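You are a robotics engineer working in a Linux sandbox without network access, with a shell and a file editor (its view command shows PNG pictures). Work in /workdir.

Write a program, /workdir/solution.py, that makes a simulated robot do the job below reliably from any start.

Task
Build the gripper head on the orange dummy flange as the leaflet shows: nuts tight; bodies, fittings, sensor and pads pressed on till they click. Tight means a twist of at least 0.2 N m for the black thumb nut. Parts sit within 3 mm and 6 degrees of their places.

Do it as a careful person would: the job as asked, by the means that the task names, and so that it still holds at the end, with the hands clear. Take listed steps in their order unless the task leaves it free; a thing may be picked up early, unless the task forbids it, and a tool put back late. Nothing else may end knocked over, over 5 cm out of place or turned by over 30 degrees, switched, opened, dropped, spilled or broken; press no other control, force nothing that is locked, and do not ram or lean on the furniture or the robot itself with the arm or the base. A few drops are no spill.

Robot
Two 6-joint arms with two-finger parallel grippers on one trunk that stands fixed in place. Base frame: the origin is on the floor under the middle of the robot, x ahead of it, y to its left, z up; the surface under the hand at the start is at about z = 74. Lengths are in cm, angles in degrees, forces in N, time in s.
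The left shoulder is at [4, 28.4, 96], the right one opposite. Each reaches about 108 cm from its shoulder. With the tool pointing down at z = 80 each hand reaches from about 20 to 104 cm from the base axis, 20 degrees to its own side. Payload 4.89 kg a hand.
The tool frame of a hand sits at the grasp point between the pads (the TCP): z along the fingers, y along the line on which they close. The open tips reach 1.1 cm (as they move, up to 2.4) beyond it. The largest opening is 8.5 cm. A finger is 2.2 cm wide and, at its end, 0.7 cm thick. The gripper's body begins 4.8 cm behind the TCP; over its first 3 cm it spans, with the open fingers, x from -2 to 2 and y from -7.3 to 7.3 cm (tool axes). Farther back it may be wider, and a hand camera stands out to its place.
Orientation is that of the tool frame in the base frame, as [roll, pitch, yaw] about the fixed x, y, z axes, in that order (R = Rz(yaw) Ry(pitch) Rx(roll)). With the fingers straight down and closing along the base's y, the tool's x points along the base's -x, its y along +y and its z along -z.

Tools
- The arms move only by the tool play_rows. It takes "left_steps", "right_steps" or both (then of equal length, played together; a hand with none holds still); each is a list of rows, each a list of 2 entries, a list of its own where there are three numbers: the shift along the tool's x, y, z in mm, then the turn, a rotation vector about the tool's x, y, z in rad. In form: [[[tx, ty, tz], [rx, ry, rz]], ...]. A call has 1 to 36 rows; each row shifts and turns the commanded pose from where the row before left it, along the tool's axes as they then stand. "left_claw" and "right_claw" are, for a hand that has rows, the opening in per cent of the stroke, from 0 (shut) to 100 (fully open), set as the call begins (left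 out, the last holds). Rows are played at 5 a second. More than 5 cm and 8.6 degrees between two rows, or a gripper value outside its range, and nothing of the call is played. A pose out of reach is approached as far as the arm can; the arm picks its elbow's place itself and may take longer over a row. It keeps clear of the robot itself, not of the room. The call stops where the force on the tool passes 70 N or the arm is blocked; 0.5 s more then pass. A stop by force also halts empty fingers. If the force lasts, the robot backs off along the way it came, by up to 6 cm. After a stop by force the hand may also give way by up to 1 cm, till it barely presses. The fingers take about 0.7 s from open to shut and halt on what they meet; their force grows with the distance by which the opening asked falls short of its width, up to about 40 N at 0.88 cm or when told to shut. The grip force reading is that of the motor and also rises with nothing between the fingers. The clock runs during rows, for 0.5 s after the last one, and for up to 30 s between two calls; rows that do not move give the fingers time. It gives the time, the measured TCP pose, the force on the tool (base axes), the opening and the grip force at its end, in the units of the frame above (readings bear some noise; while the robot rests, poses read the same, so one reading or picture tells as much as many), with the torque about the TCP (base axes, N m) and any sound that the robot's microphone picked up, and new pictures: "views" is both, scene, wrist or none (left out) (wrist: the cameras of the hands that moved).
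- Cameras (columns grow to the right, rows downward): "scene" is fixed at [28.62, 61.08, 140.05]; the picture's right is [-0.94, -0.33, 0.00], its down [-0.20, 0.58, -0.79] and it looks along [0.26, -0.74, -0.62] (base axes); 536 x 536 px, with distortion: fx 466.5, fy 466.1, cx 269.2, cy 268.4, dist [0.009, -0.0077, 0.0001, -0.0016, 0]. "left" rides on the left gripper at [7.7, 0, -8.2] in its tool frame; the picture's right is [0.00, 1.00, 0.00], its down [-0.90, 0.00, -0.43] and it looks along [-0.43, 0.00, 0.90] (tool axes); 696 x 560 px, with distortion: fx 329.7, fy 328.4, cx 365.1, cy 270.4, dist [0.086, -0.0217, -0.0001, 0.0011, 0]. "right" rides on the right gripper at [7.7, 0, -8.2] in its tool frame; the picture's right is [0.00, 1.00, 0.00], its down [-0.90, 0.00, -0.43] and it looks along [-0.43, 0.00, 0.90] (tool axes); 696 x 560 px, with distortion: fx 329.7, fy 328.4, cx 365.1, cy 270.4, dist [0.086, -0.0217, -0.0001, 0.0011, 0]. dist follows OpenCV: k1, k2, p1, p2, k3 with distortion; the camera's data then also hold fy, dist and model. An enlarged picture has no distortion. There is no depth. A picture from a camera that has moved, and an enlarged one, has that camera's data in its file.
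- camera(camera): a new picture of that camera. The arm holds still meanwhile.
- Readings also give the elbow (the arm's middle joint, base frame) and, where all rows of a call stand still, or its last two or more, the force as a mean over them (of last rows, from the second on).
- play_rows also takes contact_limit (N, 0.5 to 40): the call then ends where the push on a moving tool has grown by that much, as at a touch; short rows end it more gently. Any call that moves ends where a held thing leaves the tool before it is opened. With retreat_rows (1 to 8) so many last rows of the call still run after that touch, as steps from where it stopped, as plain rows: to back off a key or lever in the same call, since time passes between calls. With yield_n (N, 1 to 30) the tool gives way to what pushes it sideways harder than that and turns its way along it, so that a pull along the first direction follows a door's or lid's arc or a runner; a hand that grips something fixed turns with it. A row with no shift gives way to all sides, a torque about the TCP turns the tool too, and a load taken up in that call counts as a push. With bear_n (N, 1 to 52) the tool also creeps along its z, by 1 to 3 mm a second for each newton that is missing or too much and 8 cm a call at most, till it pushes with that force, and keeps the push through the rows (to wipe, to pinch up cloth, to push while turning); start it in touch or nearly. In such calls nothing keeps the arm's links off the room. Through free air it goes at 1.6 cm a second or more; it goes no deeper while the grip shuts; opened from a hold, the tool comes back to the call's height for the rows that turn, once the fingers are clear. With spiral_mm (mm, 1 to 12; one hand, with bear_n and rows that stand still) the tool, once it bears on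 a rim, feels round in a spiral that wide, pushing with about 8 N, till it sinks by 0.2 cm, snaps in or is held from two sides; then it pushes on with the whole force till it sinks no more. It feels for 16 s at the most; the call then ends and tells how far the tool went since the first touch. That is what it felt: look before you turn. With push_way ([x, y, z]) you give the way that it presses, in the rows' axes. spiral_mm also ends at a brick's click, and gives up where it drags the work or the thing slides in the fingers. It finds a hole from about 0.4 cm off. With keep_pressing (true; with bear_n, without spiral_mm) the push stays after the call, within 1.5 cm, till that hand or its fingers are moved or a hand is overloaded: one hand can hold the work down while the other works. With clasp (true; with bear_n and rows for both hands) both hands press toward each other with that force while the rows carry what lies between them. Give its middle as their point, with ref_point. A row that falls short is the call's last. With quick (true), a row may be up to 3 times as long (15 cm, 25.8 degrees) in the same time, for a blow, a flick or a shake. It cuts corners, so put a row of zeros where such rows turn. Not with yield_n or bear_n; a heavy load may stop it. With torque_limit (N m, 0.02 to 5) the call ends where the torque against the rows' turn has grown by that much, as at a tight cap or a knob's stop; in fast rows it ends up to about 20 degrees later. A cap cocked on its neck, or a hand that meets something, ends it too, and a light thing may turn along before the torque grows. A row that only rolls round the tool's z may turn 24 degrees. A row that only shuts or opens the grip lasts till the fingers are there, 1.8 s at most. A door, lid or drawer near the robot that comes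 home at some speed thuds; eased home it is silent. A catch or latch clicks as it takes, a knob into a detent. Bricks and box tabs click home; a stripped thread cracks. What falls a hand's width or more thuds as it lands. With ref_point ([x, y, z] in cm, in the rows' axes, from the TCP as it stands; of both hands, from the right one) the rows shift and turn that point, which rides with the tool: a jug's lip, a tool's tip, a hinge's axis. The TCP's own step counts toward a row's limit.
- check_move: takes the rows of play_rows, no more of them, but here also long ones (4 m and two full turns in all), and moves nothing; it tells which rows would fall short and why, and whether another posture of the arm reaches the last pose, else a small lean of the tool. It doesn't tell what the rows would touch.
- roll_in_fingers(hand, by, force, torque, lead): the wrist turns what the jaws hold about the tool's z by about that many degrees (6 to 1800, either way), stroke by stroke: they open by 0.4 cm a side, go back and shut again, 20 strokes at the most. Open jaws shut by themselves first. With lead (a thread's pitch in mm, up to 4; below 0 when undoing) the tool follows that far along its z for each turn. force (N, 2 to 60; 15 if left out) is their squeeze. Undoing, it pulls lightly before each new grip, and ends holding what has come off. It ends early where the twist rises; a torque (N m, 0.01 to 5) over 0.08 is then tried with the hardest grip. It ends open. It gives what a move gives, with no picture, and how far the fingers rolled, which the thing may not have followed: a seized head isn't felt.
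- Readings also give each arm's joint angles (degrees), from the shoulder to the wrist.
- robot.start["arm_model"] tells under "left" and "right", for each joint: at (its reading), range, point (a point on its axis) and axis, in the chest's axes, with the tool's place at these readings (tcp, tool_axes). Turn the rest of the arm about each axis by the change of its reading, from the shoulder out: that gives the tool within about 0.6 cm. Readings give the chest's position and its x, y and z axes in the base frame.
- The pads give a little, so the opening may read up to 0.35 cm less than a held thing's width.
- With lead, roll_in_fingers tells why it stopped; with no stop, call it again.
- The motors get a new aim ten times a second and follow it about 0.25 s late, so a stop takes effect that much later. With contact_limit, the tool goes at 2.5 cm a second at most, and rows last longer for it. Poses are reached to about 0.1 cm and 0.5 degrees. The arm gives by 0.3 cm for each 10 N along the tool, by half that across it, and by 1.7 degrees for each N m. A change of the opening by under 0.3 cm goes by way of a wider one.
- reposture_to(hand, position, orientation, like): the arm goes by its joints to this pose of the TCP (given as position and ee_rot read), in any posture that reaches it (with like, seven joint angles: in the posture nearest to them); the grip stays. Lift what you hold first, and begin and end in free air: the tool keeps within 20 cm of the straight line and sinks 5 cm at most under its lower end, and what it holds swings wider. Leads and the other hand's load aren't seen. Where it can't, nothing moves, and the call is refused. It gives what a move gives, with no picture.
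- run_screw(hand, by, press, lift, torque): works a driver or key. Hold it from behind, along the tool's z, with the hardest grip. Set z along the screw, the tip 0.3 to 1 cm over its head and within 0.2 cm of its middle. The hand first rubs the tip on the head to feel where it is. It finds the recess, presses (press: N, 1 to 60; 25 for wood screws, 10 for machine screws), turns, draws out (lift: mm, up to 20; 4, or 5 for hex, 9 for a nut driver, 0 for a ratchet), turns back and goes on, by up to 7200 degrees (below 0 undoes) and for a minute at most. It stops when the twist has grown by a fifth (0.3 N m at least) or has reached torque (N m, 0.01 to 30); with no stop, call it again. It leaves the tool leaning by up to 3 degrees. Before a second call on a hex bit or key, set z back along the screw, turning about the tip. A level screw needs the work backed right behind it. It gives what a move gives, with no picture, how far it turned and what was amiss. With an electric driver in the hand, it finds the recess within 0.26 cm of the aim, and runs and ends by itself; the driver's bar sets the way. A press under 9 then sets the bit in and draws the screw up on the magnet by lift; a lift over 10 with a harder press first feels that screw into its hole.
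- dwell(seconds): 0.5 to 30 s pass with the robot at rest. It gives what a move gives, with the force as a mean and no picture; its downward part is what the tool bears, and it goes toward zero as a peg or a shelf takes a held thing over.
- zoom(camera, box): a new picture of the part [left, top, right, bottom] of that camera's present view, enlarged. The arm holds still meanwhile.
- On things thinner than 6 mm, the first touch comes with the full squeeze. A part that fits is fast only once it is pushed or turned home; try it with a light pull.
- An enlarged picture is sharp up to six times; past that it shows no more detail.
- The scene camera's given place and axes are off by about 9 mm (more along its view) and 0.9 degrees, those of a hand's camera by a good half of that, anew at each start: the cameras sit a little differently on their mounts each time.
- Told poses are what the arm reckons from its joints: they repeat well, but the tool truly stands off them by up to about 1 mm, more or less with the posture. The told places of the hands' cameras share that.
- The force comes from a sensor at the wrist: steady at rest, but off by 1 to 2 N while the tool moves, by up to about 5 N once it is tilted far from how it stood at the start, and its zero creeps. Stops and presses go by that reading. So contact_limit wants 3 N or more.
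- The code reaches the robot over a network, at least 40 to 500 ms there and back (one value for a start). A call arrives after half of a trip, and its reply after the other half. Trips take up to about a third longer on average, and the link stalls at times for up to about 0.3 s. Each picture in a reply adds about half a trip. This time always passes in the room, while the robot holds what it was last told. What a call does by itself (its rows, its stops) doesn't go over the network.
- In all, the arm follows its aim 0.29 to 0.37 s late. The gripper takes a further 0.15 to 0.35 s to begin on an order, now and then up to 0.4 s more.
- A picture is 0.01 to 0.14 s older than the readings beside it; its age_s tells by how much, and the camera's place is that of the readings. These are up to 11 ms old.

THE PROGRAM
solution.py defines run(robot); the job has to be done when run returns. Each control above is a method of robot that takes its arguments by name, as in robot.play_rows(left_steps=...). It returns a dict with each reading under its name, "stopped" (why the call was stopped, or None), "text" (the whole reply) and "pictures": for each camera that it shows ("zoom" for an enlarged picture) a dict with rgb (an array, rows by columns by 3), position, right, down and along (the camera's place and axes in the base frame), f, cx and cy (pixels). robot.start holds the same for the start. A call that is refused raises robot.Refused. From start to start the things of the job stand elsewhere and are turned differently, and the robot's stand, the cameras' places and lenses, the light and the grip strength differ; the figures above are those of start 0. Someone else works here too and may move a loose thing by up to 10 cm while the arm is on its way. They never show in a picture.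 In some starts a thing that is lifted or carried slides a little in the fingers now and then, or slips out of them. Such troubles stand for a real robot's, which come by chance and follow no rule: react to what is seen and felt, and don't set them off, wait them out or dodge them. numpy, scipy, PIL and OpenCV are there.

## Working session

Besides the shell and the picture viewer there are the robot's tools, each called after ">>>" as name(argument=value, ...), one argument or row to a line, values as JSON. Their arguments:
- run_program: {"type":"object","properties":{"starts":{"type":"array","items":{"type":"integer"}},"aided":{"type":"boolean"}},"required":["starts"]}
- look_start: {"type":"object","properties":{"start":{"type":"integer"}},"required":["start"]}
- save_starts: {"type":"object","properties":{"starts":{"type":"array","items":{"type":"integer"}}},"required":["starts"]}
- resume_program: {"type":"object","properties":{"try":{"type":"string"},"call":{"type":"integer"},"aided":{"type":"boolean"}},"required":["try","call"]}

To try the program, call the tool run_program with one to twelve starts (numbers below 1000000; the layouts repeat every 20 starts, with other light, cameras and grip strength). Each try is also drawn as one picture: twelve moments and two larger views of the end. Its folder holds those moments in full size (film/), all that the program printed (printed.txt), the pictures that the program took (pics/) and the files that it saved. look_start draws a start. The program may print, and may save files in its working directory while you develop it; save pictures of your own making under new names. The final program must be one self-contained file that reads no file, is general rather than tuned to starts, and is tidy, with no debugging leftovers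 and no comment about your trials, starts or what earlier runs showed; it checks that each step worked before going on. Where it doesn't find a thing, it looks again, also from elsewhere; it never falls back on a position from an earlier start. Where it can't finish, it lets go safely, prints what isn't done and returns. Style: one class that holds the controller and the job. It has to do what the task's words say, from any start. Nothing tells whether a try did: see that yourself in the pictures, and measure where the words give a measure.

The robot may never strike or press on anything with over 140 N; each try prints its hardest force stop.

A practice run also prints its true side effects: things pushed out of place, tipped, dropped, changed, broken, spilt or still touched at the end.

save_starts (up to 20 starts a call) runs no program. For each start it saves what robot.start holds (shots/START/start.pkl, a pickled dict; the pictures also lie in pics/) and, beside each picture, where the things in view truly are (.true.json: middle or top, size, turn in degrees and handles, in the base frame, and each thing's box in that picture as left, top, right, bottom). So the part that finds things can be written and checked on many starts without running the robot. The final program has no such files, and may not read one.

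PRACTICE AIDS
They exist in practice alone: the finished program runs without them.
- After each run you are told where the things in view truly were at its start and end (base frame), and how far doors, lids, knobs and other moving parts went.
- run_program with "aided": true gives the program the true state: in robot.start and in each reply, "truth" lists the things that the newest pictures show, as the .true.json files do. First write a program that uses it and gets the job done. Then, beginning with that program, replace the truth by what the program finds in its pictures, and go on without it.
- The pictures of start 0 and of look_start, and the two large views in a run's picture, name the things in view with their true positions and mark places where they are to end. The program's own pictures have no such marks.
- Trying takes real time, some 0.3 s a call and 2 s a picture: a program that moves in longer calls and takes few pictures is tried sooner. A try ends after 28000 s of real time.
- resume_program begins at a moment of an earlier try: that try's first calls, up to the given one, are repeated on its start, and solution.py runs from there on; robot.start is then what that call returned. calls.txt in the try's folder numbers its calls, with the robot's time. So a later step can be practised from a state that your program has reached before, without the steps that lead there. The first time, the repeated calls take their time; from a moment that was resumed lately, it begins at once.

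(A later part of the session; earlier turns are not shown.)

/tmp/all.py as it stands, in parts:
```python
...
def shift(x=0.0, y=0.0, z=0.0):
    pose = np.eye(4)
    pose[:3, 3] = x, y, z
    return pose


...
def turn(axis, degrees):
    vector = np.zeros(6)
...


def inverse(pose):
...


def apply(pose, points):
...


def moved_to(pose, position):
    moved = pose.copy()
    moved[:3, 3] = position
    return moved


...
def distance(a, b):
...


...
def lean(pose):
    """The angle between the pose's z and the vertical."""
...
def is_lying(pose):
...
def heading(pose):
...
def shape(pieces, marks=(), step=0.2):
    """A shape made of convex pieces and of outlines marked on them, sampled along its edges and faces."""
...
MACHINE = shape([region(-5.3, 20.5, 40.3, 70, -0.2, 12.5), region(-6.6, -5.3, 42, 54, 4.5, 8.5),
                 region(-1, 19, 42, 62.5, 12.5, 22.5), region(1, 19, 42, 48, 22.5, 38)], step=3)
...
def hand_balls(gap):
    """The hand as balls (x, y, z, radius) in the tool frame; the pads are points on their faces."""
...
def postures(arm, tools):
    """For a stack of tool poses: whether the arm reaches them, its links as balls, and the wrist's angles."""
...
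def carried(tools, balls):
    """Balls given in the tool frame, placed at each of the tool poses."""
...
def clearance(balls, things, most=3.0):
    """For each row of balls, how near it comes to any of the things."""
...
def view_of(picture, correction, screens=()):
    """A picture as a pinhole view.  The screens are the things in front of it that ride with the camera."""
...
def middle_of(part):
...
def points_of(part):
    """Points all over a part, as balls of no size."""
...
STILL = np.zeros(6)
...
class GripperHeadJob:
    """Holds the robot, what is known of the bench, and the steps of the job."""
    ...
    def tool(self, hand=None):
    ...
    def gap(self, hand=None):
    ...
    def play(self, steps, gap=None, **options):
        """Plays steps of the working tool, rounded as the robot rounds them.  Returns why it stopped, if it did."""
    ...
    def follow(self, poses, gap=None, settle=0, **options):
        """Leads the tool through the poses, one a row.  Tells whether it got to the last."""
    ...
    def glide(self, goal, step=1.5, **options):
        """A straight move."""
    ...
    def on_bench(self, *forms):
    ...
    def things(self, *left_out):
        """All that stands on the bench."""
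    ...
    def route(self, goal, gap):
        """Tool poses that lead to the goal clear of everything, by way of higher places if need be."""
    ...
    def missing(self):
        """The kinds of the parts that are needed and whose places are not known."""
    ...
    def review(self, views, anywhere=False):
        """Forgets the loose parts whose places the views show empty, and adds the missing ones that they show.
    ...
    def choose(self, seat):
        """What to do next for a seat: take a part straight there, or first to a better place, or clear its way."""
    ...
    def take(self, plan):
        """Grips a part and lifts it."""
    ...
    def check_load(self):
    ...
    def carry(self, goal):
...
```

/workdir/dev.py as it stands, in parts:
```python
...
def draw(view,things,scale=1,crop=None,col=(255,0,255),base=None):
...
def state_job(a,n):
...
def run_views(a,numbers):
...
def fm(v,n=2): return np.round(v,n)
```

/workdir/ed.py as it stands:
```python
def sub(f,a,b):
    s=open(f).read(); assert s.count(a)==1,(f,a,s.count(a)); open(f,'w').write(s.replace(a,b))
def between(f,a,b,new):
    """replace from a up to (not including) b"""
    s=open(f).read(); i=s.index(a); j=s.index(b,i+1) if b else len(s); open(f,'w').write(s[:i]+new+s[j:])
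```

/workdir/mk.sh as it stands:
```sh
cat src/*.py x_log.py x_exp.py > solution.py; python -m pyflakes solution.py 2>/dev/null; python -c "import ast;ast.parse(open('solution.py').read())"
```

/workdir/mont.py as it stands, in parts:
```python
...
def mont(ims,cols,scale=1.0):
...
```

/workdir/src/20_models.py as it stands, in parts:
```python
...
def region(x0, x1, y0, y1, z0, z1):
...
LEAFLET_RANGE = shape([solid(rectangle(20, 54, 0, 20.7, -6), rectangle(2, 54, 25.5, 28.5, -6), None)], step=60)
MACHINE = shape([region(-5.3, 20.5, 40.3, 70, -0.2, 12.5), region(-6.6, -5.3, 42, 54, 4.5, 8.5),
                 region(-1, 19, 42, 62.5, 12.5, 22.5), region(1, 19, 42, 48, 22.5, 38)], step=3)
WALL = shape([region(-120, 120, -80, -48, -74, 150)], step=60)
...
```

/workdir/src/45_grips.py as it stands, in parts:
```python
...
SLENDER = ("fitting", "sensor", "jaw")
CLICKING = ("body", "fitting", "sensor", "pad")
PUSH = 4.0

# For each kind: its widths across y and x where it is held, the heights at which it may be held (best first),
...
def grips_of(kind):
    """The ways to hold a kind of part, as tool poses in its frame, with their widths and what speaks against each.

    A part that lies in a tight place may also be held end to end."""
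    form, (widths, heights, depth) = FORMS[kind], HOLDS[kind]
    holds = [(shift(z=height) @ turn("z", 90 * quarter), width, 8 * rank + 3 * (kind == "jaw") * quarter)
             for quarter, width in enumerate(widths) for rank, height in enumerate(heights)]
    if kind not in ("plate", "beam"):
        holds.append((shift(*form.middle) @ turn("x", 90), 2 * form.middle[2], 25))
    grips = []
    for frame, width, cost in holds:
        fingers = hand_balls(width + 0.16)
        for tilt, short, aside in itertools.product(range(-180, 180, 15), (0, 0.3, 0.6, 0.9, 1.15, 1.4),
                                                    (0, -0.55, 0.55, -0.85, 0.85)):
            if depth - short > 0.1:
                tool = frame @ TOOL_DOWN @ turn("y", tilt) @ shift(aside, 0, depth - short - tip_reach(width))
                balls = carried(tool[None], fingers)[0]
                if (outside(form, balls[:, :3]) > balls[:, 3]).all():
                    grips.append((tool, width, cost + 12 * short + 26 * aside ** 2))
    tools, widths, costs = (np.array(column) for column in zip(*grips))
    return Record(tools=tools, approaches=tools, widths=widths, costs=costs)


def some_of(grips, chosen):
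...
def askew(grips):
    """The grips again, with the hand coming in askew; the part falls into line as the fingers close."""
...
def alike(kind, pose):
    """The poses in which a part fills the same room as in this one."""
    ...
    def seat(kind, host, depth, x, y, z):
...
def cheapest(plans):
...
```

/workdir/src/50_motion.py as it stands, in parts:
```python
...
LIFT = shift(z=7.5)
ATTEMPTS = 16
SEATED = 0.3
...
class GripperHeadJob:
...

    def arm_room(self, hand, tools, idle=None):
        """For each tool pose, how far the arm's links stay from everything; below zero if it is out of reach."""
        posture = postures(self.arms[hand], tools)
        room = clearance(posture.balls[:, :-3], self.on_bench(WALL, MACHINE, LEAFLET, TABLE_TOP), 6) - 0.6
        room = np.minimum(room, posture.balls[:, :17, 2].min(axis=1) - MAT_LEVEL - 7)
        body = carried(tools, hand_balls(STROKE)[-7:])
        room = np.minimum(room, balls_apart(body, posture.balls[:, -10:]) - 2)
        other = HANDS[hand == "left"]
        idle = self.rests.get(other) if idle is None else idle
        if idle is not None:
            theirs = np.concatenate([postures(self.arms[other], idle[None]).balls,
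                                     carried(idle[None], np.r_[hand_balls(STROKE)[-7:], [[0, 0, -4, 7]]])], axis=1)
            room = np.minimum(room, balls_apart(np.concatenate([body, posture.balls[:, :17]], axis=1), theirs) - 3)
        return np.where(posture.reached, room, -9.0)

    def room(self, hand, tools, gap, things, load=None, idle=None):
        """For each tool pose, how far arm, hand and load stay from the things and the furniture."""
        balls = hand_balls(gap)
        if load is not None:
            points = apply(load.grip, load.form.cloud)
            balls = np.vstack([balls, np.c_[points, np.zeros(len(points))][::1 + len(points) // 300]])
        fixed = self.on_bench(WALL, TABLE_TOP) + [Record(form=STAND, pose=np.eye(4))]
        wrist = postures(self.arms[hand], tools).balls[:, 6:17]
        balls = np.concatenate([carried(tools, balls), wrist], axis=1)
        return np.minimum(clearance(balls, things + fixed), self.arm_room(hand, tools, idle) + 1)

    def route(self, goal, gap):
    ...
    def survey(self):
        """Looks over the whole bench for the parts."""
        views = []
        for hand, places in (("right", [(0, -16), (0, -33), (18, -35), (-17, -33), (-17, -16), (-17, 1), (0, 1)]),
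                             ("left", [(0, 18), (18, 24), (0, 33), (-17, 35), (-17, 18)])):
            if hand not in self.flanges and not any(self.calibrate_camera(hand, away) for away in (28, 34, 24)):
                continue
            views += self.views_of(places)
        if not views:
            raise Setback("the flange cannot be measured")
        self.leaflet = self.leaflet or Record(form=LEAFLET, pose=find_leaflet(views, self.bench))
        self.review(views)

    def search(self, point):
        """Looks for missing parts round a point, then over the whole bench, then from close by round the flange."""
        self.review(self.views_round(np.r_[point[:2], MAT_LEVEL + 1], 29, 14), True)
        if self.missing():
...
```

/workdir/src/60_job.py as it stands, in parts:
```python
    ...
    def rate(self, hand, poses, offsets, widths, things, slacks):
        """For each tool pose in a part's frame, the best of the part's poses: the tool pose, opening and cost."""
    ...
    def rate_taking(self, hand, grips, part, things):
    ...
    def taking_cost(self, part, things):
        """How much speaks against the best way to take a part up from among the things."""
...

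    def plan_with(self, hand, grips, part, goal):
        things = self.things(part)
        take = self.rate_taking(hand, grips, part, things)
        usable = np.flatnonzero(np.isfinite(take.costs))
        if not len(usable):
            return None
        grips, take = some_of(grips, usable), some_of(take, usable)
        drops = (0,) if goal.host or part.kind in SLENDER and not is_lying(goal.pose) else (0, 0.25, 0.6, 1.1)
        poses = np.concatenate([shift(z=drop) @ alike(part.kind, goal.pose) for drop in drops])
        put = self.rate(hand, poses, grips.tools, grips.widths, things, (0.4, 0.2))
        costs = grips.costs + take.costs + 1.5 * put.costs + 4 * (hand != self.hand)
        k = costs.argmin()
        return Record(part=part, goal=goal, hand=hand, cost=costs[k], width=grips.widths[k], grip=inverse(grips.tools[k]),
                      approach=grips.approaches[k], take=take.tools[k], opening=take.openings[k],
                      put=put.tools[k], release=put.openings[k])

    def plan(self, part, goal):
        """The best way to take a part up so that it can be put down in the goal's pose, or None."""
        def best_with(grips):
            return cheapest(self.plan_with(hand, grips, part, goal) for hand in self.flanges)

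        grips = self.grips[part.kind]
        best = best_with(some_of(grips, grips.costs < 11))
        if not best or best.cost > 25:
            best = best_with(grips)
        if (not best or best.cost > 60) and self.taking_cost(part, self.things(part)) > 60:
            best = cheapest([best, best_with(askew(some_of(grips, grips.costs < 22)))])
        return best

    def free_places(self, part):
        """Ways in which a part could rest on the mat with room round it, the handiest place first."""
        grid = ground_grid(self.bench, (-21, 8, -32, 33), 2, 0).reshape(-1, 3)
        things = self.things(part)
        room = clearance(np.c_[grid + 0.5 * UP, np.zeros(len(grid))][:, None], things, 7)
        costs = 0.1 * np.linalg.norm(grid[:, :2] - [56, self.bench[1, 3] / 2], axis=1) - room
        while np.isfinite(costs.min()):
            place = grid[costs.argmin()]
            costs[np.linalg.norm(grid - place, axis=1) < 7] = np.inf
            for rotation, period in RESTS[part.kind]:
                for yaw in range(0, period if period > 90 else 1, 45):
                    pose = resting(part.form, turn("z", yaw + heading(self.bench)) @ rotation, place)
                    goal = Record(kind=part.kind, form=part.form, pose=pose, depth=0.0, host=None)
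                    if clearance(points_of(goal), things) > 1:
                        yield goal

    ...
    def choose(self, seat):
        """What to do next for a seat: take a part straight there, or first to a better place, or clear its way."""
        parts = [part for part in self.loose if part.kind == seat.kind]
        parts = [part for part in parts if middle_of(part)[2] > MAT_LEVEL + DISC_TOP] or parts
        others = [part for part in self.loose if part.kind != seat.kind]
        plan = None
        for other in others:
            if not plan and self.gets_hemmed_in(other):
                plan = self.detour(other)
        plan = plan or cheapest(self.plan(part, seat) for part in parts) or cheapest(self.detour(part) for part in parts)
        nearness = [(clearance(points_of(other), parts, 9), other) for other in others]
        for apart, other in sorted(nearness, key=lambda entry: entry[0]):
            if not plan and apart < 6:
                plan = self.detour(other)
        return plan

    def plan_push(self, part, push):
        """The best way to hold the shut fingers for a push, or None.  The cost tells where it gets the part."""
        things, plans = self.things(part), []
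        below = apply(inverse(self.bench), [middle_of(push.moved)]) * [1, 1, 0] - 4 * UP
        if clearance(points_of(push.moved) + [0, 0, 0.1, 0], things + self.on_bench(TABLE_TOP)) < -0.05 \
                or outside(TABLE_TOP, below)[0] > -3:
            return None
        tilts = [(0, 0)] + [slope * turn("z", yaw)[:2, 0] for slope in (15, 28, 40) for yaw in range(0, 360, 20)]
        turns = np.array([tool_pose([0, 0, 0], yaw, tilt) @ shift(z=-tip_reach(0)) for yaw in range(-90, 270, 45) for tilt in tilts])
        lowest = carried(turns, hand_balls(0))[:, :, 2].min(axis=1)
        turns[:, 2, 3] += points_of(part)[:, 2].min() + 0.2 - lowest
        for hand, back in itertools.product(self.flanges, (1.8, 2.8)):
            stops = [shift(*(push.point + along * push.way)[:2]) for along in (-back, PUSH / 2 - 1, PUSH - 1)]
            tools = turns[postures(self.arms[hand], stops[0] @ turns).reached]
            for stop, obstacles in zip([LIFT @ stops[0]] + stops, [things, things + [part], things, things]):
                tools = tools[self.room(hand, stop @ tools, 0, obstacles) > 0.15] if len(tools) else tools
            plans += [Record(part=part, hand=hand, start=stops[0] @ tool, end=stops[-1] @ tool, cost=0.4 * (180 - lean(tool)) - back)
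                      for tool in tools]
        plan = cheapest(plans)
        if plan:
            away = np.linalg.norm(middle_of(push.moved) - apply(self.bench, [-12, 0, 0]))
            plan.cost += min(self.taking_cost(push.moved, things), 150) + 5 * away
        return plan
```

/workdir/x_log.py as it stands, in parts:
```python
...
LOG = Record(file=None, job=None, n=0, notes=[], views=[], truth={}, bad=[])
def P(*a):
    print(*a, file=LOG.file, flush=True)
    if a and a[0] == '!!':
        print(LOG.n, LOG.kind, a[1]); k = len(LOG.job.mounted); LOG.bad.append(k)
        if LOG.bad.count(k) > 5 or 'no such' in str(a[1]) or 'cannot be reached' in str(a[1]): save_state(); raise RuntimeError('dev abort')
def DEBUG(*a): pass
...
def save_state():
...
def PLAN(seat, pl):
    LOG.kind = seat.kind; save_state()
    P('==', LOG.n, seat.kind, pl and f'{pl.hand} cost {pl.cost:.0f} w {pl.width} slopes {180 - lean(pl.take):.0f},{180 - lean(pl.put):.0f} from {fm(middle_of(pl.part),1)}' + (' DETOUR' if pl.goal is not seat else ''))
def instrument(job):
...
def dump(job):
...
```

View /workdir/runs/015_start43/film.png

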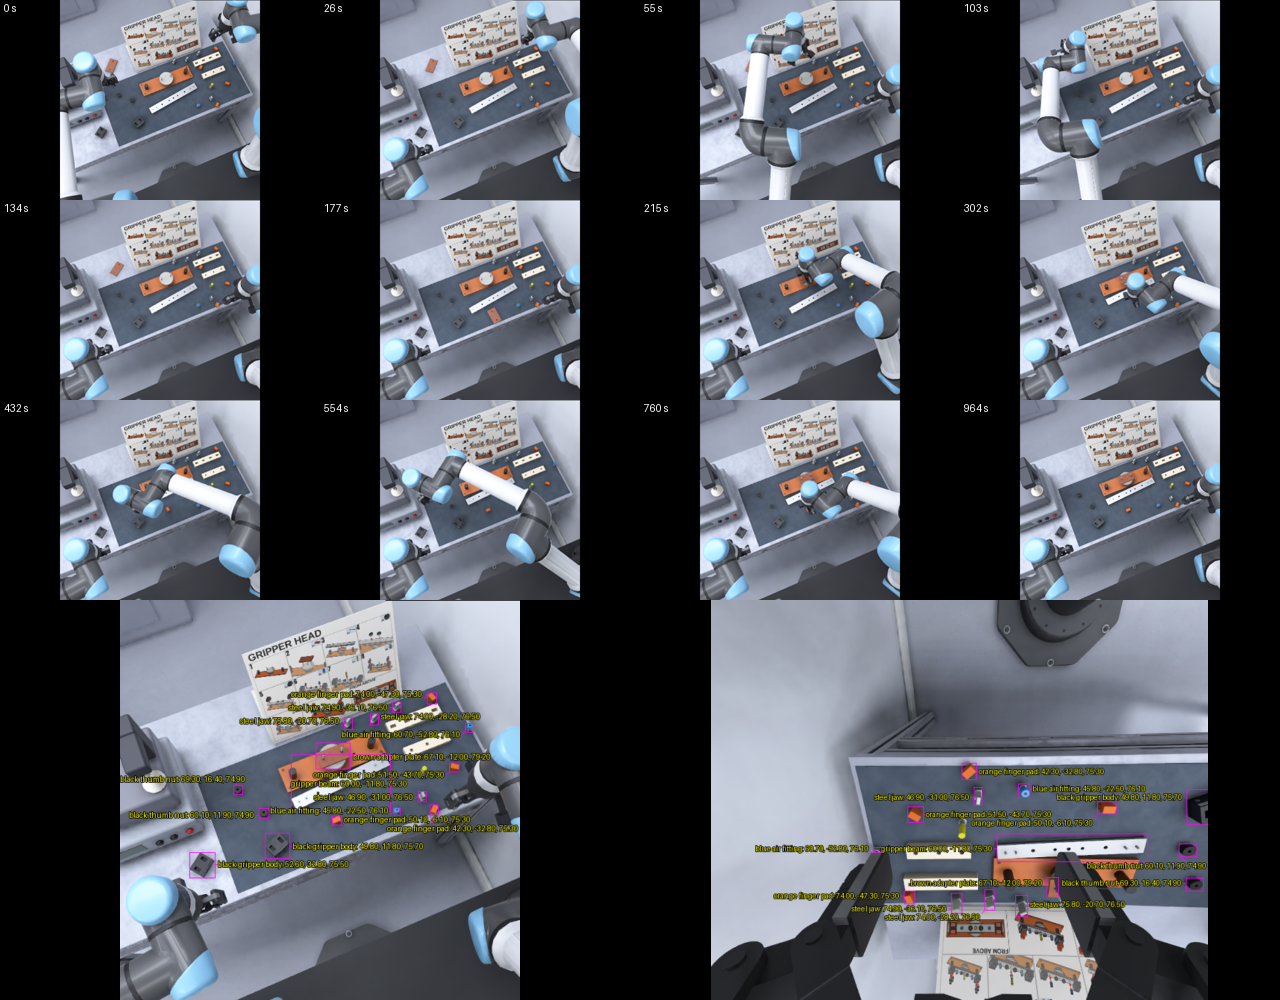

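```bash
cd /workdir; awk '/beam/{f=1} f' runs/015_start55/log.txt | grep -E 'found|forgot|==|!!|heard|left the' | tail -12 | cut -c1-200; cat vn.py; cat t_review.py; cat > t_b.py <<'E'
from dev import *
job=state_job('015_54',206); seat=job.seats[5]; pl=job.choose(seat); print(pl.cost,pl.opening,pl.take)
for z in (0,0.9):
  T=(shift(z=z)@pl.take)[None]; hb=carried(T,hand_balls(pl.opening)); ab=postures(job.arms[pl.hand],T).balls
  print(z,[(getattr(t,'kind',i),round(clearance(hb,[t])[0],2),round(clearance(ab,[t],9)[0],2)) for i,t in enumerate(job.things()) if min(clearance(hb,[t])[0],clearance(ab,[t])[0])<2.9])
print(job.bench[:3,3],apply(inverse(job.bench),pl.take[:3,3]))
E
OMP_NUM_THREADS=1 python t_b.py
```

```text
    * found fitting v21 at [50.4 -34.4 76.1] lean 0 e 0.85 x 0.99 c 0.83 L 35
== 42 plate left cost 14 w 4.8 slopes 0,0 from [51.6 15.7 74.6]
== 56 beam left cost 33 w 3.62 slopes 0,0 from [48.3 -11.7 75.3]
!! the part slipped out of the fingers
64 149s l  step=4 [62.0 -11.4 89.2] F[0.5 -0.1 0.4] g0.00 STOP row 1: the held thing left the tool 
   forgot sensor [54.55 -20.17 77.26] namespace(edges=np.float64(0.06663812527675217), explained=np.float64(0.09692788151610768), length=np.float64(52.730471169545496), colours=np.float32(0.0), merit=
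   forgot jaw [53.82 -11.84 76.47] namespace(edges=np.float64(0.08842683175151445), explained=np.float64(0.40574209205654466), length=np.float64(69.11946672706064), colours=np.float32(1.0), merit=np.f
== 133 beam None
!! no such part is found
    raise Setback("the part cannot be reached" if parts else "no such part is found")
<run_path>.Setback: no such part is found
    P("!!", setback)
from dev import *
# vn.py rundir scale cols views...
d=sys.argv[1] if '/' in sys.argv[1] else glob.glob('runs/'+sys.argv[1].replace('_','_start'))[0]; log=pickle.load(open(d+'/log.pk','rb')); N=pickle.load(open(d+'/notes.pk','rb')); ims=[]
for a in sys.argv[4:]:
    k=int(a.rstrip('r')); e=log[k]; e=dict(e,pic=dict(e['pic'],rgb=cv2.imdecode(e['pic']['rgb'],1))); v=mkview(e,N['corr'][e['hand']])
    T=[Record(form=FORMS.get(n[2],FLANGE),pose=n[3]) for n in N['notes'] if n[1]==k and n[2]]
    im=draw(v,[] if a[-1]=='r' else T); cv2.putText(im,a,(5,25),0,.9,(0,255,255),2); ims.append(im)
cv2.imwrite('v/a.png',mont(ims,int(sys.argv[3]),float(sys.argv[2])))
from dev import *
import dev
# t_review.py run state views...
job=state_job(sys.argv[1],int(sys.argv[2])); V=run_views(sys.argv[1],[int(a) for a in sys.argv[3:]]); print(job.missing()); t=time.time(); ims={}
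def dbg(spot,part):
    if spot is None:
        for p in part: print('     ',p.kind,middle_of(p).round(1),round(lean(p.pose)),{k:round(float(x),2) for k,x in vars(p.match).items()},p.sure) if os.environ.get('V') else 0
    else:
        print('spot v',spot.view.number,round(spot.length),spot.pixels.mean(0).round(),part and (part.kind,middle_of(part).round(2),round(lean(part.pose))))
        ims.setdefault(spot.view.number,[]).append(spot.pixels)
dev.DEBUG=dbg; n=len(job.loose); job.review(V,True); print(round(time.time()-t,1),'s')
out=[]
for v in V:
    im=draw(v,job.loose[n:])
    for p in ims.get(v.number,[]): im[p[::2,1],p[::2,0]]=(0,255,0)
    out.append(im)
cv2.imwrite('v/a.png',mont(out,3,.65))
14.592532060157424 7.18 [[-0.473 -0.881 -0.    44.786]
 [-0.881  0.473 -0.    23.185]
 [ 0.    -0.    -1.    76.845]
 [ 0.     0.     0.     1.   ]]
0 [(3, np.float64(0.77), np.float64(2.13)), ('body', np.float64(0.9), np.float64(9.0))]
0.9 [(3, np.float64(0.77), np.float64(2.13)), ('body', np.float64(0.9), np.float64(9.0))]
[ 46.921 -11.948  74.2  ] [-2.142 35.133  2.645]
```

```bash
cd /workdir; ls runs/015_start54/pics | sed -n '45,55p'; ls runs/015_start54/film; cat > t_b.py <<'E'
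from dev import *
job=state_job('015_54',206); seat=job.seats[5]; pl=job.choose(seat)
T=(shift(z=.9)@pl.take)[None]; hb=carried(T,hand_balls(pl.opening))[0]; ab=postures(job.arms[pl.hand],T).balls[0]
M=job.on_bench(MACHINE); B=inverse(job.bench)
for name,b in (('hand',hb),('arm',ab)):
    c=clearance(b[:,None],M,9)
    for k in np.argsort(c)[:5]: print(name,k,apply(B,b[k,:3]),b[k,3],round(c[k],2))
fs=sorted(glob.glob('runs/015_start54/pics/*.png')); print(len(fs)); ims=[]
for f in fs:
    j=json.load(open(f[:-4]+'.json')); pos=np.array(j['position'])
    if pos[1]>12 and len(ims)<99:
        print(f[-18:],pos.round(),list(j)[:12] if not ims else '')
        j['rgb']=cv2.imread(f)[...,::-1]; v=view_of(j,job.corrections['left']); im=draw(v,[Record(form=shape(MACHINE.pieces,step=.2),pose=job.bench)]); cv2.putText(im,f[-14:],(5,25),0,.9,(0,255,255),2); ims.append(im)
cv2.imwrite('v/a.png',mont(ims[:3]+ims[-5:-2],3,.65))
E
OMP_NUM_THREADS=1 python t_b.py
```

```text
054_zoom.json
054_zoom.png
057_zoom.json
057_zoom.png
063_zoom.json
063_zoom.png
066_zoom.json
066_zoom.png
068_zoom.json
068_zoom.png
072_zoom.json
00_0s.png
01_27s.png
02_54s.png
03_77s.png
04_118s.png
05_154s.png
06_212s.png
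07_269s.png
08_335s.png
09_421s.png
10_521s.png
11_671s.png
hand 157 [-2.142 35.133 17.045] 4.4 0.77
hand 65 [-6.211 38.737  6.652] 0.75 0.81
hand 66 [-6.916 39.115  7.052] 0.75 0.87
hand 75 [-7.424 37.969  9.252] 1.4 0.93
hand 76 [-7.252 37.877 11.377] 1.4 1.02
arm 14 [-6.106 35.672 27.752] 4.2 2.13
arm 13 [-2.142 35.133 27.752] 4.2 2.67
arm 9 [-9.97  51.742 27.752] 4.2 4.77
arm 15 [-10.069  36.21   27.752] 4.2 4.87
arm 8 [-10.239  49.76   27.752] 4.0 5.24
63
pics/000_scene.png [ -1.  66. 116.] ['position', 'right', 'down', 'along', 'f', 'cx', 'cy', 'fy', 'dist', 'model', 'age_s']
/pics/046_zoom.png [ 60.  13. 108.] 
/pics/049_zoom.png [ 42.  22. 108.] 
/pics/051_zoom.png [ 25.  25. 108.] 
/pics/057_zoom.png [24. 18. 92.] 
/pics/066_zoom.png [14. 20. 98.] 
/pics/068_zoom.png [ 27.  30. 101.] 
/pics/072_zoom.png [18. 23. 92.] 
/pics/250_zoom.png [41. 16. 92.] 
/pics/255_zoom.png [ 40.  13. 102.] 
/pics/257_zoom.png [27. 24. 98.] 
/pics/259_zoom.png [ 35.  27. 102.] 
/pics/262_zoom.png [41. 16. 94.] 
```

View /workdir/v/a.png

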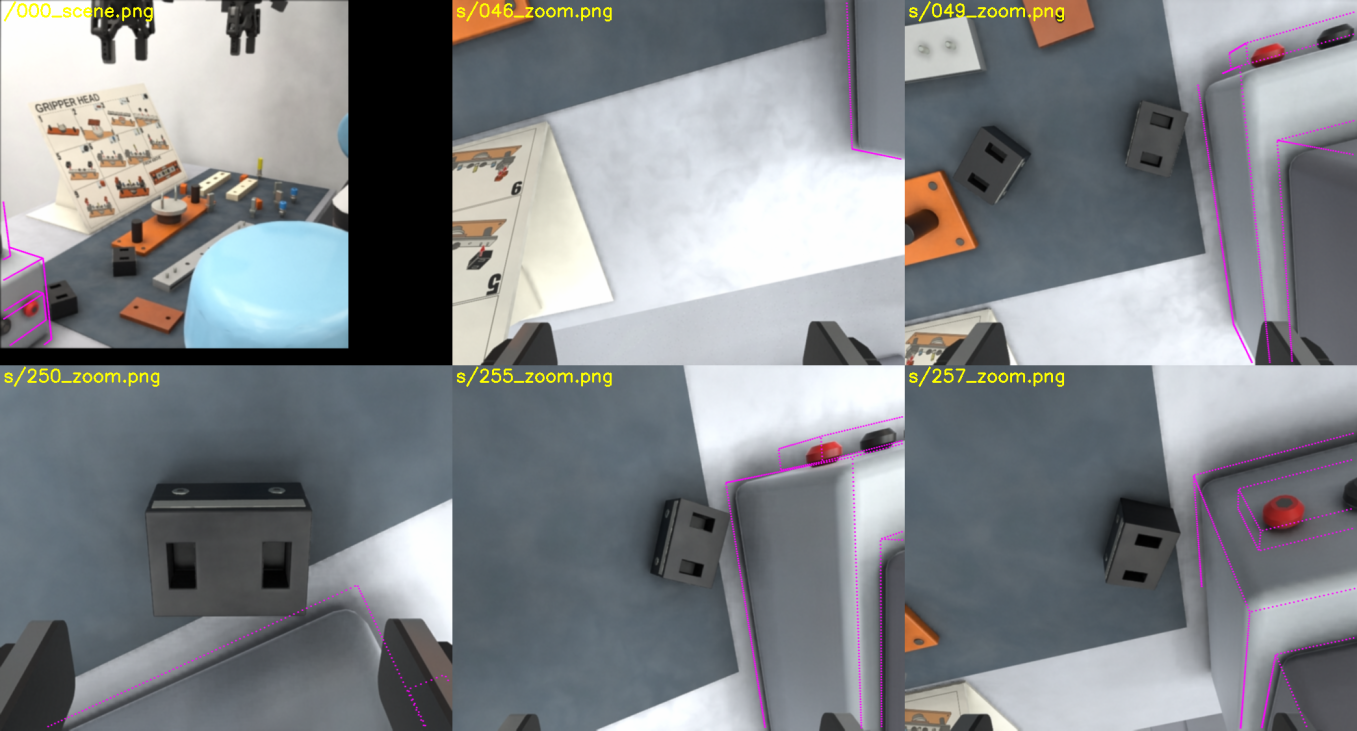

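```bash
cd /workdir; awk '/^== 56/,/^== 133/' runs/015_start55/log.txt | head -22 | cut -c1-150; ls runs/015_start55 | grep state; python vn.py 015_55 .6 3 27r 28r 29r 30r 31r 32r
```

```text
== 56 beam left cost 33 w 3.62 slopes 0,0 from [48.3 -11.7 75.3]
57 136s l  step=7 claw=54.35 [48.3 -11.1 84.6] F[-0.1 0.1 0.0] g4.68  
    * take beam v26 d [-0.02 0.11 -0.06] r [-0.0 -0.0 -0.1] e 0.97 x 1.00 c 1.00 L 75
59 138s l  step=1 [48.5 -11.2 84.7] F[0.1 -0.2 0.8] g4.68  
60 141s l  cont=5 step=15 [48.5 -11.2 77.1] F[0.5 -0.1 0.1] g4.68  
61 143s l  step=1 claw=0.0 [48.5 -11.2 77.2] F[-1.1 0.8 0.9] g3.60  
62 146s l  step=8 [48.4 -11.1 84.7] F[0.3 0.1 -3.3] g3.60  
63 148s l  step=8 [62.0 -11.4 89.2] F[0.0 -0.1 0.2] g0.00  
!! the part slipped out of the fingers
64 149s l  step=4 [62.0 -11.4 89.2] F[0.5 -0.1 0.4] g0.00 STOP row 1: the held thing left the tool 
65 153s l  step=16 [35.9 32.0 107.9] F[0.1 -0.5 0.2] g0.00  
66 156s r  step=13 claw=100.0 [65.8 -16.9 95.4] F[0.5 0.7 1.4] g8.52  
68 159s r  step=8 claw=100.0 [57.5 -11.0 96.1] F[1.0 -0.6 0.2] g8.52  
70 161s r  step=8 claw=100.0 [65.8 -5.2 94.8] F[-0.2 -1.9 0.3] g8.52  
    * done beam v29 d [-0.13 0.05 0.12] r [0.2 -0.0 0.3] e 0.13 x 0.18 c 0.43 L 286
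    * done beam v29 d [0.01 -0.13 -0.42] r [0.8 0.1 0.3] e 0.11 x 0.13 c 0.46 L 295
    * done beam v29 d [-0.05 -0.34 -0.79] r [0.2 -1.7 0.8] e 0.20 x 0.28 c 0.51 L 294
    * done beam v29 d [0.14 -0.52 -1.49] r [1.3 -4.2 1.9] e 0.33 x 0.42 c 0.55 L 301
    * done beam v29 d [0.16 -0.54 -1.52] r [1.2 -3.8 1.7] e 0.33 x 0.43 c 0.55 L 301
    * done beam v29 d [0.23 -0.66 -1.69] r [-0.2 1.7 -0.6] e 0.29 x 0.37 c 0.58 L 304
    * done beam v29 d [0.43 -0.92 -2.50] r [-0.4 0.7 -0.6] e 0.21 x 0.25 c 0.63 L 305
72 166s r  step=9 claw=100.0 [65.1 -18.4 94.5] F[0.2 0.7 1.3] g8.52  
state133.pk
state42.pk
state56.pk
state63.pk
```

```bash
cd /workdir; python - <<'E'
from dev import *
log=pickle.load(open('runs/015_start55/log.pk','rb')); print(len(log),[(i,e['call']) for i,e in enumerate(log) if i>29])
for t in log[38]['truth']: print(t['name'],t['centre'],t.get('tilt'),t.get('yaw'))
E
python vn.py 015_55 .6 3 30r 31r 37r 38r 44r 52r; grep -E 'found' runs/015_start55/log.txt | tail -n +18 | cut -c1-120
```

```text
60 [(30, 73), (31, 75), (32, 77), (33, 79), (34, 81), (35, 83), (36, 85), (37, 87), (38, 89), (39, 91), (40, 93), (41, 96), (42, 98), (43, 100), (44, 102), (45, 105), (46, 107), (47, 109), (48, 111), (49, 113), (50, 115), (51, 117), (52, 119), (53, 121), (54, 123), (55, 125), (56, 127), (57, 129), (58, 131), (59, 133)]
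brown adapter plate [62.0, -12.0, 79.2] 0 90.0
gripper beam [49.0, -12.5, 76.5] 10 -67.0
steel jaw [54.3, -29.6, 76.5] 0 66.0
steel jaw [50.5, -10.6, 74.8] 96 50.0
steel jaw [45.6, -33.0, 76.5] 0 47.0
steel jaw [43.1, -25.4, 76.5] 0 93.0
black thumb nut [41.6, 3.8, 74.9] 0 144.0
black gripper body [55.1, -3.2, 75.7] 0 5.0
blue air fitting [50.5, -34.4, 76.1] 0 -58.0
orange finger pad [72.4, -46.0, 75.3] 0 -175.0
orange finger pad [50.6, -43.9, 75.3] 0 148.0
black thumb nut [35.9, 14.5, 74.8] 7 -1.0
black gripper body [66.1, 13.5, 75.7] 0 -161.0
blue air fitting [70.4, -39.1, 76.1] 0 -150.0
orange finger pad [40.4, -47.0, 75.3] 0 144.0
orange finger pad [47.3, -48.5, 75.3] 0 139.0
!! no such part is found
    raise Setback("the part cannot be reached" if parts else "no such part is found")
<run_path>.Setback: no such part is found
```

View /workdir/v/a.png

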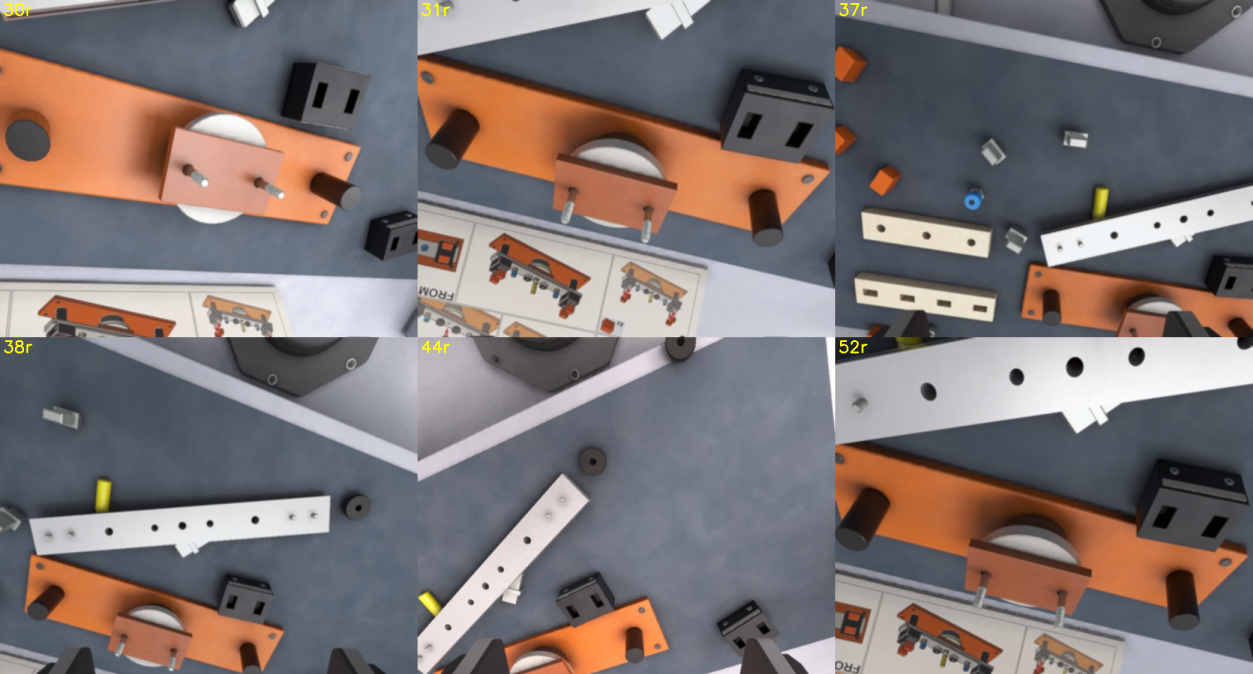

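```bash
cd /workdir; cat > t_b.py <<'E'
from dev import *
import dev
job=state_job('015_55',133); V=run_views('015_55',list(range(33,45))); print(job.missing())
m0=dev.measure
def m(views,kind,pose,others,reach=.3,propped=False):
    p=m0(views,kind,pose,others,reach,propped)
    if kind=='beam': print('   ',len(views),propped,'from',apply(pose,p.form.middle).round(1),round(heading(pose)),round(lean(pose)),'->',middle_of(p).round(1),round(heading(p.pose)),round(lean(p.pose)),{k:round(float(x),2) for k,x in vars(p.match).items()},p.sure)
    return p
dev.measure=m
dev.DEBUG=lambda s,p: s is not None and s.length>15 and print('spot',s.view.number,round(s.length),s.whole,p and p.kind)
t=time.time(); job.review(V,True); print(time.time()-t)
E
OMP_NUM_THREADS=1 python t_b.py | cut -c1-200 | head -40
```

```text
['beam', 'sensor', 'jaw']
    1 False from [ 49.1 -12.4  75.3] 114 0 -> [ 49.1 -12.4  75.6] 114 0 {'edges': 0.45, 'explained': 0.88, 'length': 119.48, 'colours': 1.0, 'merit': 43.78} False
    12 False from [ 49.1 -12.4  75.6] 114 0 -> [ 49.1 -12.5  76. ] 114 1 {'edges': 0.45, 'explained': 0.68, 'length': 401.39, 'colours': 1.0, 'merit': 16.15} False
    12 True from [ 49.1 -12.4  75.6] 114 0 -> [ 48.9 -12.5  76.5] 113 8 {'edges': 0.93, 'explained': 0.93, 'length': 363.68, 'colours': 1.0, 'merit': 310.74} True
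    1 False from [ 48.3 -13.8  76. ] 113 90 -> [ 48.3 -13.7  76.1] 114 90 {'edges': 0.45, 'explained': 0.87, 'length': 101.86, 'colours': 1.0, 'merit': 11.61} False
    12 False from [ 48.3 -13.7  76.1] 114 90 -> [ 48.4 -13.7  75.7] 114 90 {'edges': 0.28, 'explained': 0.49, 'length': 301.34, 'colours': 0.98, 'merit': -111.1} False
    12 True from [ 48.3 -13.7  76.1] 114 90 -> [ 48.3 -12.8  77.3] 115 77 {'edges': 0.21, 'explained': 0.5, 'length': 319.6, 'colours': 1.0, 'merit': -125.69} False
    1 False from [ 46.9 -12.9  76. ] -66 90 -> [ 47.  -13.   75.9] -66 90 {'edges': 0.41, 'explained': 0.88, 'length': 111.46, 'colours': 1.0, 'merit': 7.25} False
    12 False from [ 47.  -13.   75.9] -66 90 -> [ 47.2 -13.2  75.4] -66 90 {'edges': 0.32, 'explained': 0.64, 'length': 313.64, 'colours': 0.98, 'merit': -62.51} False
    12 True from [ 47.  -13.   75.9] -66 90 -> [ 46.8 -13.4  79.1] -67 100 {'edges': 0.35, 'explained': 0.73, 'length': 258.59, 'colours': 0.97, 'merit': -14.93} False
spot 38 109 True beam
spot 39 17 True jaw
16.77678942680359
```

```bash
cd /workdir; cp -r src src_015; cat > e1.py <<'E'
from ed import *
f='src/50_motion.py'
sub(f,"ATTEMPTS = 16","ATTEMPTS = 30")
sub(f,'''        wrist = postures(self.arms[hand], tools).balls[:, 6:17]
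        balls = np.concatenate([carried(tools, balls), wrist], axis=1)
        return np.minimum(clearance(balls, things + fixed), self.arm_room(hand, tools, idle) + 1)
''','''        rooms = []
        for some in np.array_split(tools, 1 + len(tools) // 500):
            placed = np.concatenate([carried(some, balls), postures(self.arms[hand], some).balls[:, 6:17]], axis=1)
            rooms.append(np.minimum(clearance(placed, things + fixed), self.arm_room(hand, some, idle) + 1))
        return np.concatenate(rooms)
''')
sub(f,'''        self.review(views)

''','''        self.review(views)
        if self.missing():
            self.review(views, True)

''')
f='src/20_models.py'
sub(f,"region(-5.3, 20.5, 40.3, 70, -0.2, 12.5), region(-6.6, -5.3, 42, 54, 4.5, 8.5)","region(-5.7, 20.5, 39.9, 70, -0.2, 13), region(-7, -5.7, 41.6, 54, 4.5, 9)")
sub(f,"region(-1, 19, 42, 62.5, 12.5, 22.5), region(1, 19, 42, 48, 22.5, 38)","region(-1.4, 19, 41.6, 62.5, 13, 23), region(0.6, 19, 41.6, 48, 23, 38)")
f='src/45_grips.py'
sub(f,"PUSH = 4.0\n",'FLAT = ("plate", "beam")\nPUSH = 4.0\nMAKESHIFT = 70  # a grip that costs this much will do to lay a part aside, but not to put it on\n')
sub(f,'''    A part that lies in a tight place may also be held end to end."""''','''    A part that lies in a tight place may also be held end to end or, if it is flat, off its middle."""''')
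sub(f,'''    if kind not in ("plate", "beam"):
''','''    if kind in FLAT:
        holds += [(shift(side * share * form.radius, 0, heights[0]), widths[0], MAKESHIFT + 60 * share)
                  for side in BOTH for share in (0.25, 0.45)]
        holds.append((shift(z=heights[0]) @ turn("x", 90), 2 * heights[0], MAKESHIFT))
    else:
''')
sub(f,'''    tools, widths, costs = (np.array(column) for column in zip(*grips))
''','''    tools, widths, costs = (np.array(column) for column in zip(*grips))
''')
f='src/60_job.py'
between(f,"    def plan_with(","    def free_places(",'''    def plan_with(self, hand, grips, part, goal):
        things = self.things(part, *self.mounted) + [self.as_drawn(seat) for seat in self.mounted]
        take = self.rate_taking(hand, grips, part, things)
        usable = np.flatnonzero(np.isfinite(take.costs))
        if not len(usable):
            return None
        grips, take = some_of(grips, usable), some_of(take, usable)
        drops = (0,) if goal.host or part.kind in SLENDER and not is_lying(goal.pose) else (0, 0.25, 0.6, 1.1)
        pose = self.as_drawn(goal).pose if goal.host else goal.pose
        poses = np.concatenate([shift(z=drop) @ alike(part.kind, pose) for drop in drops])
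        put = self.rate(hand, poses, grips.tools, grips.widths, things, (0.4, 0.2))
        costs = grips.costs + take.costs + 1.5 * put.costs + 4 * (hand != self.hand)
        k = costs.argmin()
        return Record(part=part, goal=goal, hand=hand, cost=costs[k], width=grips.widths[k], grip=inverse(grips.tools[k]),
                      approach=grips.approaches[k], take=take.tools[k], opening=take.openings[k],
                      put=put.tools[k], release=put.openings[k])

    def plan(self, part, goal):
        """The best way to take a part up so that it can be put down in the goal's pose, or None."""
        def better(best, grips):
            for chosen in np.array_split(np.argsort(grips.costs), 1 + len(grips.costs) // 120):
                if not best or best.cost > grips.costs[chosen[0]] + 14:
                    best = cheapest([best] + [self.plan_with(hand, some_of(grips, chosen), part, goal) for hand in self.flanges])
            return best

        grips = self.grips[part.kind]
        plan = better(None, some_of(grips, grips.costs < MAKESHIFT) if goal.host else grips)
        if (not plan or plan.cost > 60) and self.taking_cost(part, self.things(part)) > 60:
            plan = better(plan, askew(some_of(grips, grips.costs < 22)))
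        return plan

''')
between(f,'''        nearness = [(clearance''','''    def plan_push(''','''        for part in parts:
            plan = plan or self.clear_round(part)
        return plan

    def clear_round(self, part):
        """The best way to lay aside a neighbour that keeps the fingers from a part, or None."""
        near = [other for other in self.loose if other is not part and clearance(points_of(other), [part], 9) < 5]
        if self.taking_cost(part, self.things(part, *near)) > self.taking_cost(part, self.things(part)) - 15:
            return None
        near.sort(key=lambda other: (self.taking_cost(part, self.things(part, other)), distance(other.pose, part.pose)))
        return next(filter(None, map(self.detour, near)), None)

''')
sub(f,"if self.taking_cost(part, self.things(part, *near)) > self.taking_cost(part, self.things(part)) - 15:","if self.taking_cost(part, self.things(part, *near)) + 15 >= self.taking_cost(part, self.things(part)):")
f='src/50_motion.py'
sub(f,'''    def arm_room(''','''    def as_drawn(self, seat):
        """The part in a seat as the leaflet places it, free of the errors of measuring."""
        return Record(form=seat.form, pose=self.bench @ seat.place)

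    def arm_room(''')
E
python e1.py; cat > t_b.py <<'E'
from dev import *
import resource
def sh(job,seat,pl): return pl and f'{pl.part.kind} {pl.hand} cost {pl.cost:.0f} w {pl.width} slopes {180 - lean(pl.take):.0f},{180 - lean(pl.put):.0f} grip {fm(inverse(pl.grip)[:3,3],1)}' + (f' DETOUR {fm(middle_of(pl.goal),0)}' if pl.goal is not seat else '')
for a,n,k in (('015_54',246,8),('015_57',236,8),('015_49',96,0),('015_58',109,0),('015_59',61,0),('015_43',112,1),('015_54',206,5)):
    job=state_job(a,n); seat=job.seats[k]
    if k==8: job.mounted=job.seats[:8]; job.loose=[p for p in job.loose if p.kind!='fitting']
    t=time.time(); pl=job.choose(seat); print(a,sh(job,seat,pl),round(time.time()-t,1),resource.getrusage(0).ru_maxrss/1e6)
job=state_job('015_55',133); job.review(run_views('015_55',list(range(33,45))),True); print(job.missing()); t=time.time();print(sh(job,job.seats[1],job.choose(job.seats[1])),time.time()-t)
E
OMP_NUM_THREADS=1 python t_b.py; cat t_plan.py; grep -h -B2 'left the tool' runs/01[0-5]*/log.txt | grep -E 'left the' | sed -E 's/.* step=([0-9]+).*row ([0-9]+).*/\2\/\1/' | tr '\n' ' '
```

```text
015_54 sensor right cost 27 w 1.3 slopes 15,15 grip [-0.3  0.   5.3] 3.7 0.17088
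015_57 sensor right cost 35 w 1.3 slopes 30,30 grip [-0.6  0.   5.2] 2.9 0.182308
015_49 plate right cost 17 w 4.8 slopes 0,0 grip [-0.   0.   2.3] 3.5 0.182308
015_58 plate right cost 22 w 4.8 slopes 0,0 grip [-0.   0.   2.3] 1.1 0.182308
015_59 plate left cost 16 w 4.8 slopes 0,0 grip [-0.   0.   2.3] 0.4 0.182308
015_43 beam right cost 118 w 3.62 slopes 0,0 grip [6.8 0.  2.6] DETOUR [48. -6. 75.] 25.8 0.182308
015_54 body right cost 17 w 5.38 slopes 15,15 grip [-0.2  0.   2.6] 1.4 0.182308
[]
beam right cost 11 w 3.62 slopes 8,0 grip [-0.   0.   2.9] 1.057710886001587
from dev import *
for a in sys.argv[1:]:
    d=glob.glob(f'runs/00[67]_start{a}')[0]; job=offline_job(d); out=[]; t=time.time()
    for p in job.loose: p.pose=grounded(p,job.bench)
    for seat in job.seats: seat.pose=job.bench@seat.place
    for seat in job.seats:
        for k in range(3):
            pl=job.choose(seat)
            out.append((pl.part if pl else seat).kind[:2]+(f' {pl.hand[0]}{pl.cost:.0f}'+(f'/{slope(pl.take):.0f},{slope(pl.put):.0f}' if slope(pl.put)>5 else '')+('' if pl.goal is seat else f' DET{lean(pl.goal.pose):.0f}') if pl else f' NONE'))
            if not pl: break
            job.hand=pl.hand; job.forget(pl.part)
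            if pl.goal is seat: break
            job.loose.append(pl.goal)
        job.mounted.append(seat)
    print(a,job.bench[:2,3].round(),round(time.time()-t),'|'.join(out),flush=True)
7/8 12/12 9/34 14/34 16/36 1/25 22/34 23/34 22/34 21/34 21/34 20/34 23/34 21/34 20/34 18/34 21/34 19/34 7/14 8/18 16/20 8/8 7/8 1/4 2/11 15/20 15/21 8/8 8/8 14/16 8/9 8/25 1/4 8/8 8/8 8/8 8/8 8/8 8/8 
```

```bash
cd /workdir; cat > x_exp.py <<'E'


DROPS = {'plate': 2, 'beam': 3}; UPTO = 2; CHANCE = 1.0
def provoke(job):
    rng = np.random.default_rng(int(np.sum(job.robot.start['pictures']['scene']['rgb'], dtype=np.int64))); done = Counter(); carry = job.carry
    def dropping(goal):
        k = len(job.mounted); kind = job.load.kind
        poses = job.route(goal, job.gap())
        if done[k] < DROPS.get(kind, 0) and poses is not None:
            done[k] += 1
            if rng.random() < CHANCE:
                n = int(rng.integers(0, len(poses) + 1))
                if n: job.follow(poses[:n])
                rest = list(poses[n:n + 4]) or [poses[-1]]
                job.follow(rest, min(job.gap() + 2.5, 8.5)); job.play([STILL] * 3); job.glide(shift(z=3) @ job.tool()); job.play([STILL], 0)
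                P('   PROVOKED', kind, n, len(poses), fm(apply(inverse(job.bench), job.tool()[:3, 3]), 1)); job.check_load()
        carry(goal)
    job.carry = dropping
    build = job.build
    def limited(seat, step):
        if len(job.mounted) >= UPTO: raise RuntimeError('dev abort')
        build(seat, step)
    if UPTO < 17: job.build = limited
def run(robot):
    job = GripperHeadJob(robot); instrument(job); provoke(job)
    try:
        job.run()
    except Exception:
        P(traceback.format_exc()); print(traceback.format_exc()[-300:] if 'dev abort' not in traceback.format_exc() else 'ABORT')
    print('mounted', len(job.mounted), 'clicks', job.clicks, 'calls', LOG.n, 'cpu', round(time.process_time())); dump(job)
E
python - <<'E'
from ed import *
sub('x_log.py',"print(LOG.n, LOG.kind, a[1]); k = len(LOG.job.mounted); LOG.bad.append(k)","k = len(LOG.job.mounted)\n        if 'slipped' not in str(a[1]): print(LOG.n, LOG.kind, a[1]); LOG.bad.append(k)")
sub('x_log.py',"""    P('==', LOG.n, seat.kind, pl and f'{pl.hand} cost""","""    P('==', LOG.n, seat.kind, pl and f'{pl.part.kind} lean {lean(pl.part.pose):.0f} {pl.hand} cost""")
sub('x_log.py',"    LOG.kind = seat.kind; save_state()\n","    LOG.kind = seat.kind; save_state(); LOG.plans = getattr(LOG, 'plans', []) + [len(LOG.job.mounted)]\n    if LOG.plans.count(LOG.plans[-1]) > 11: raise RuntimeError('dev abort')\n")
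E
sh mk.sh
```

```text
(no output)
```

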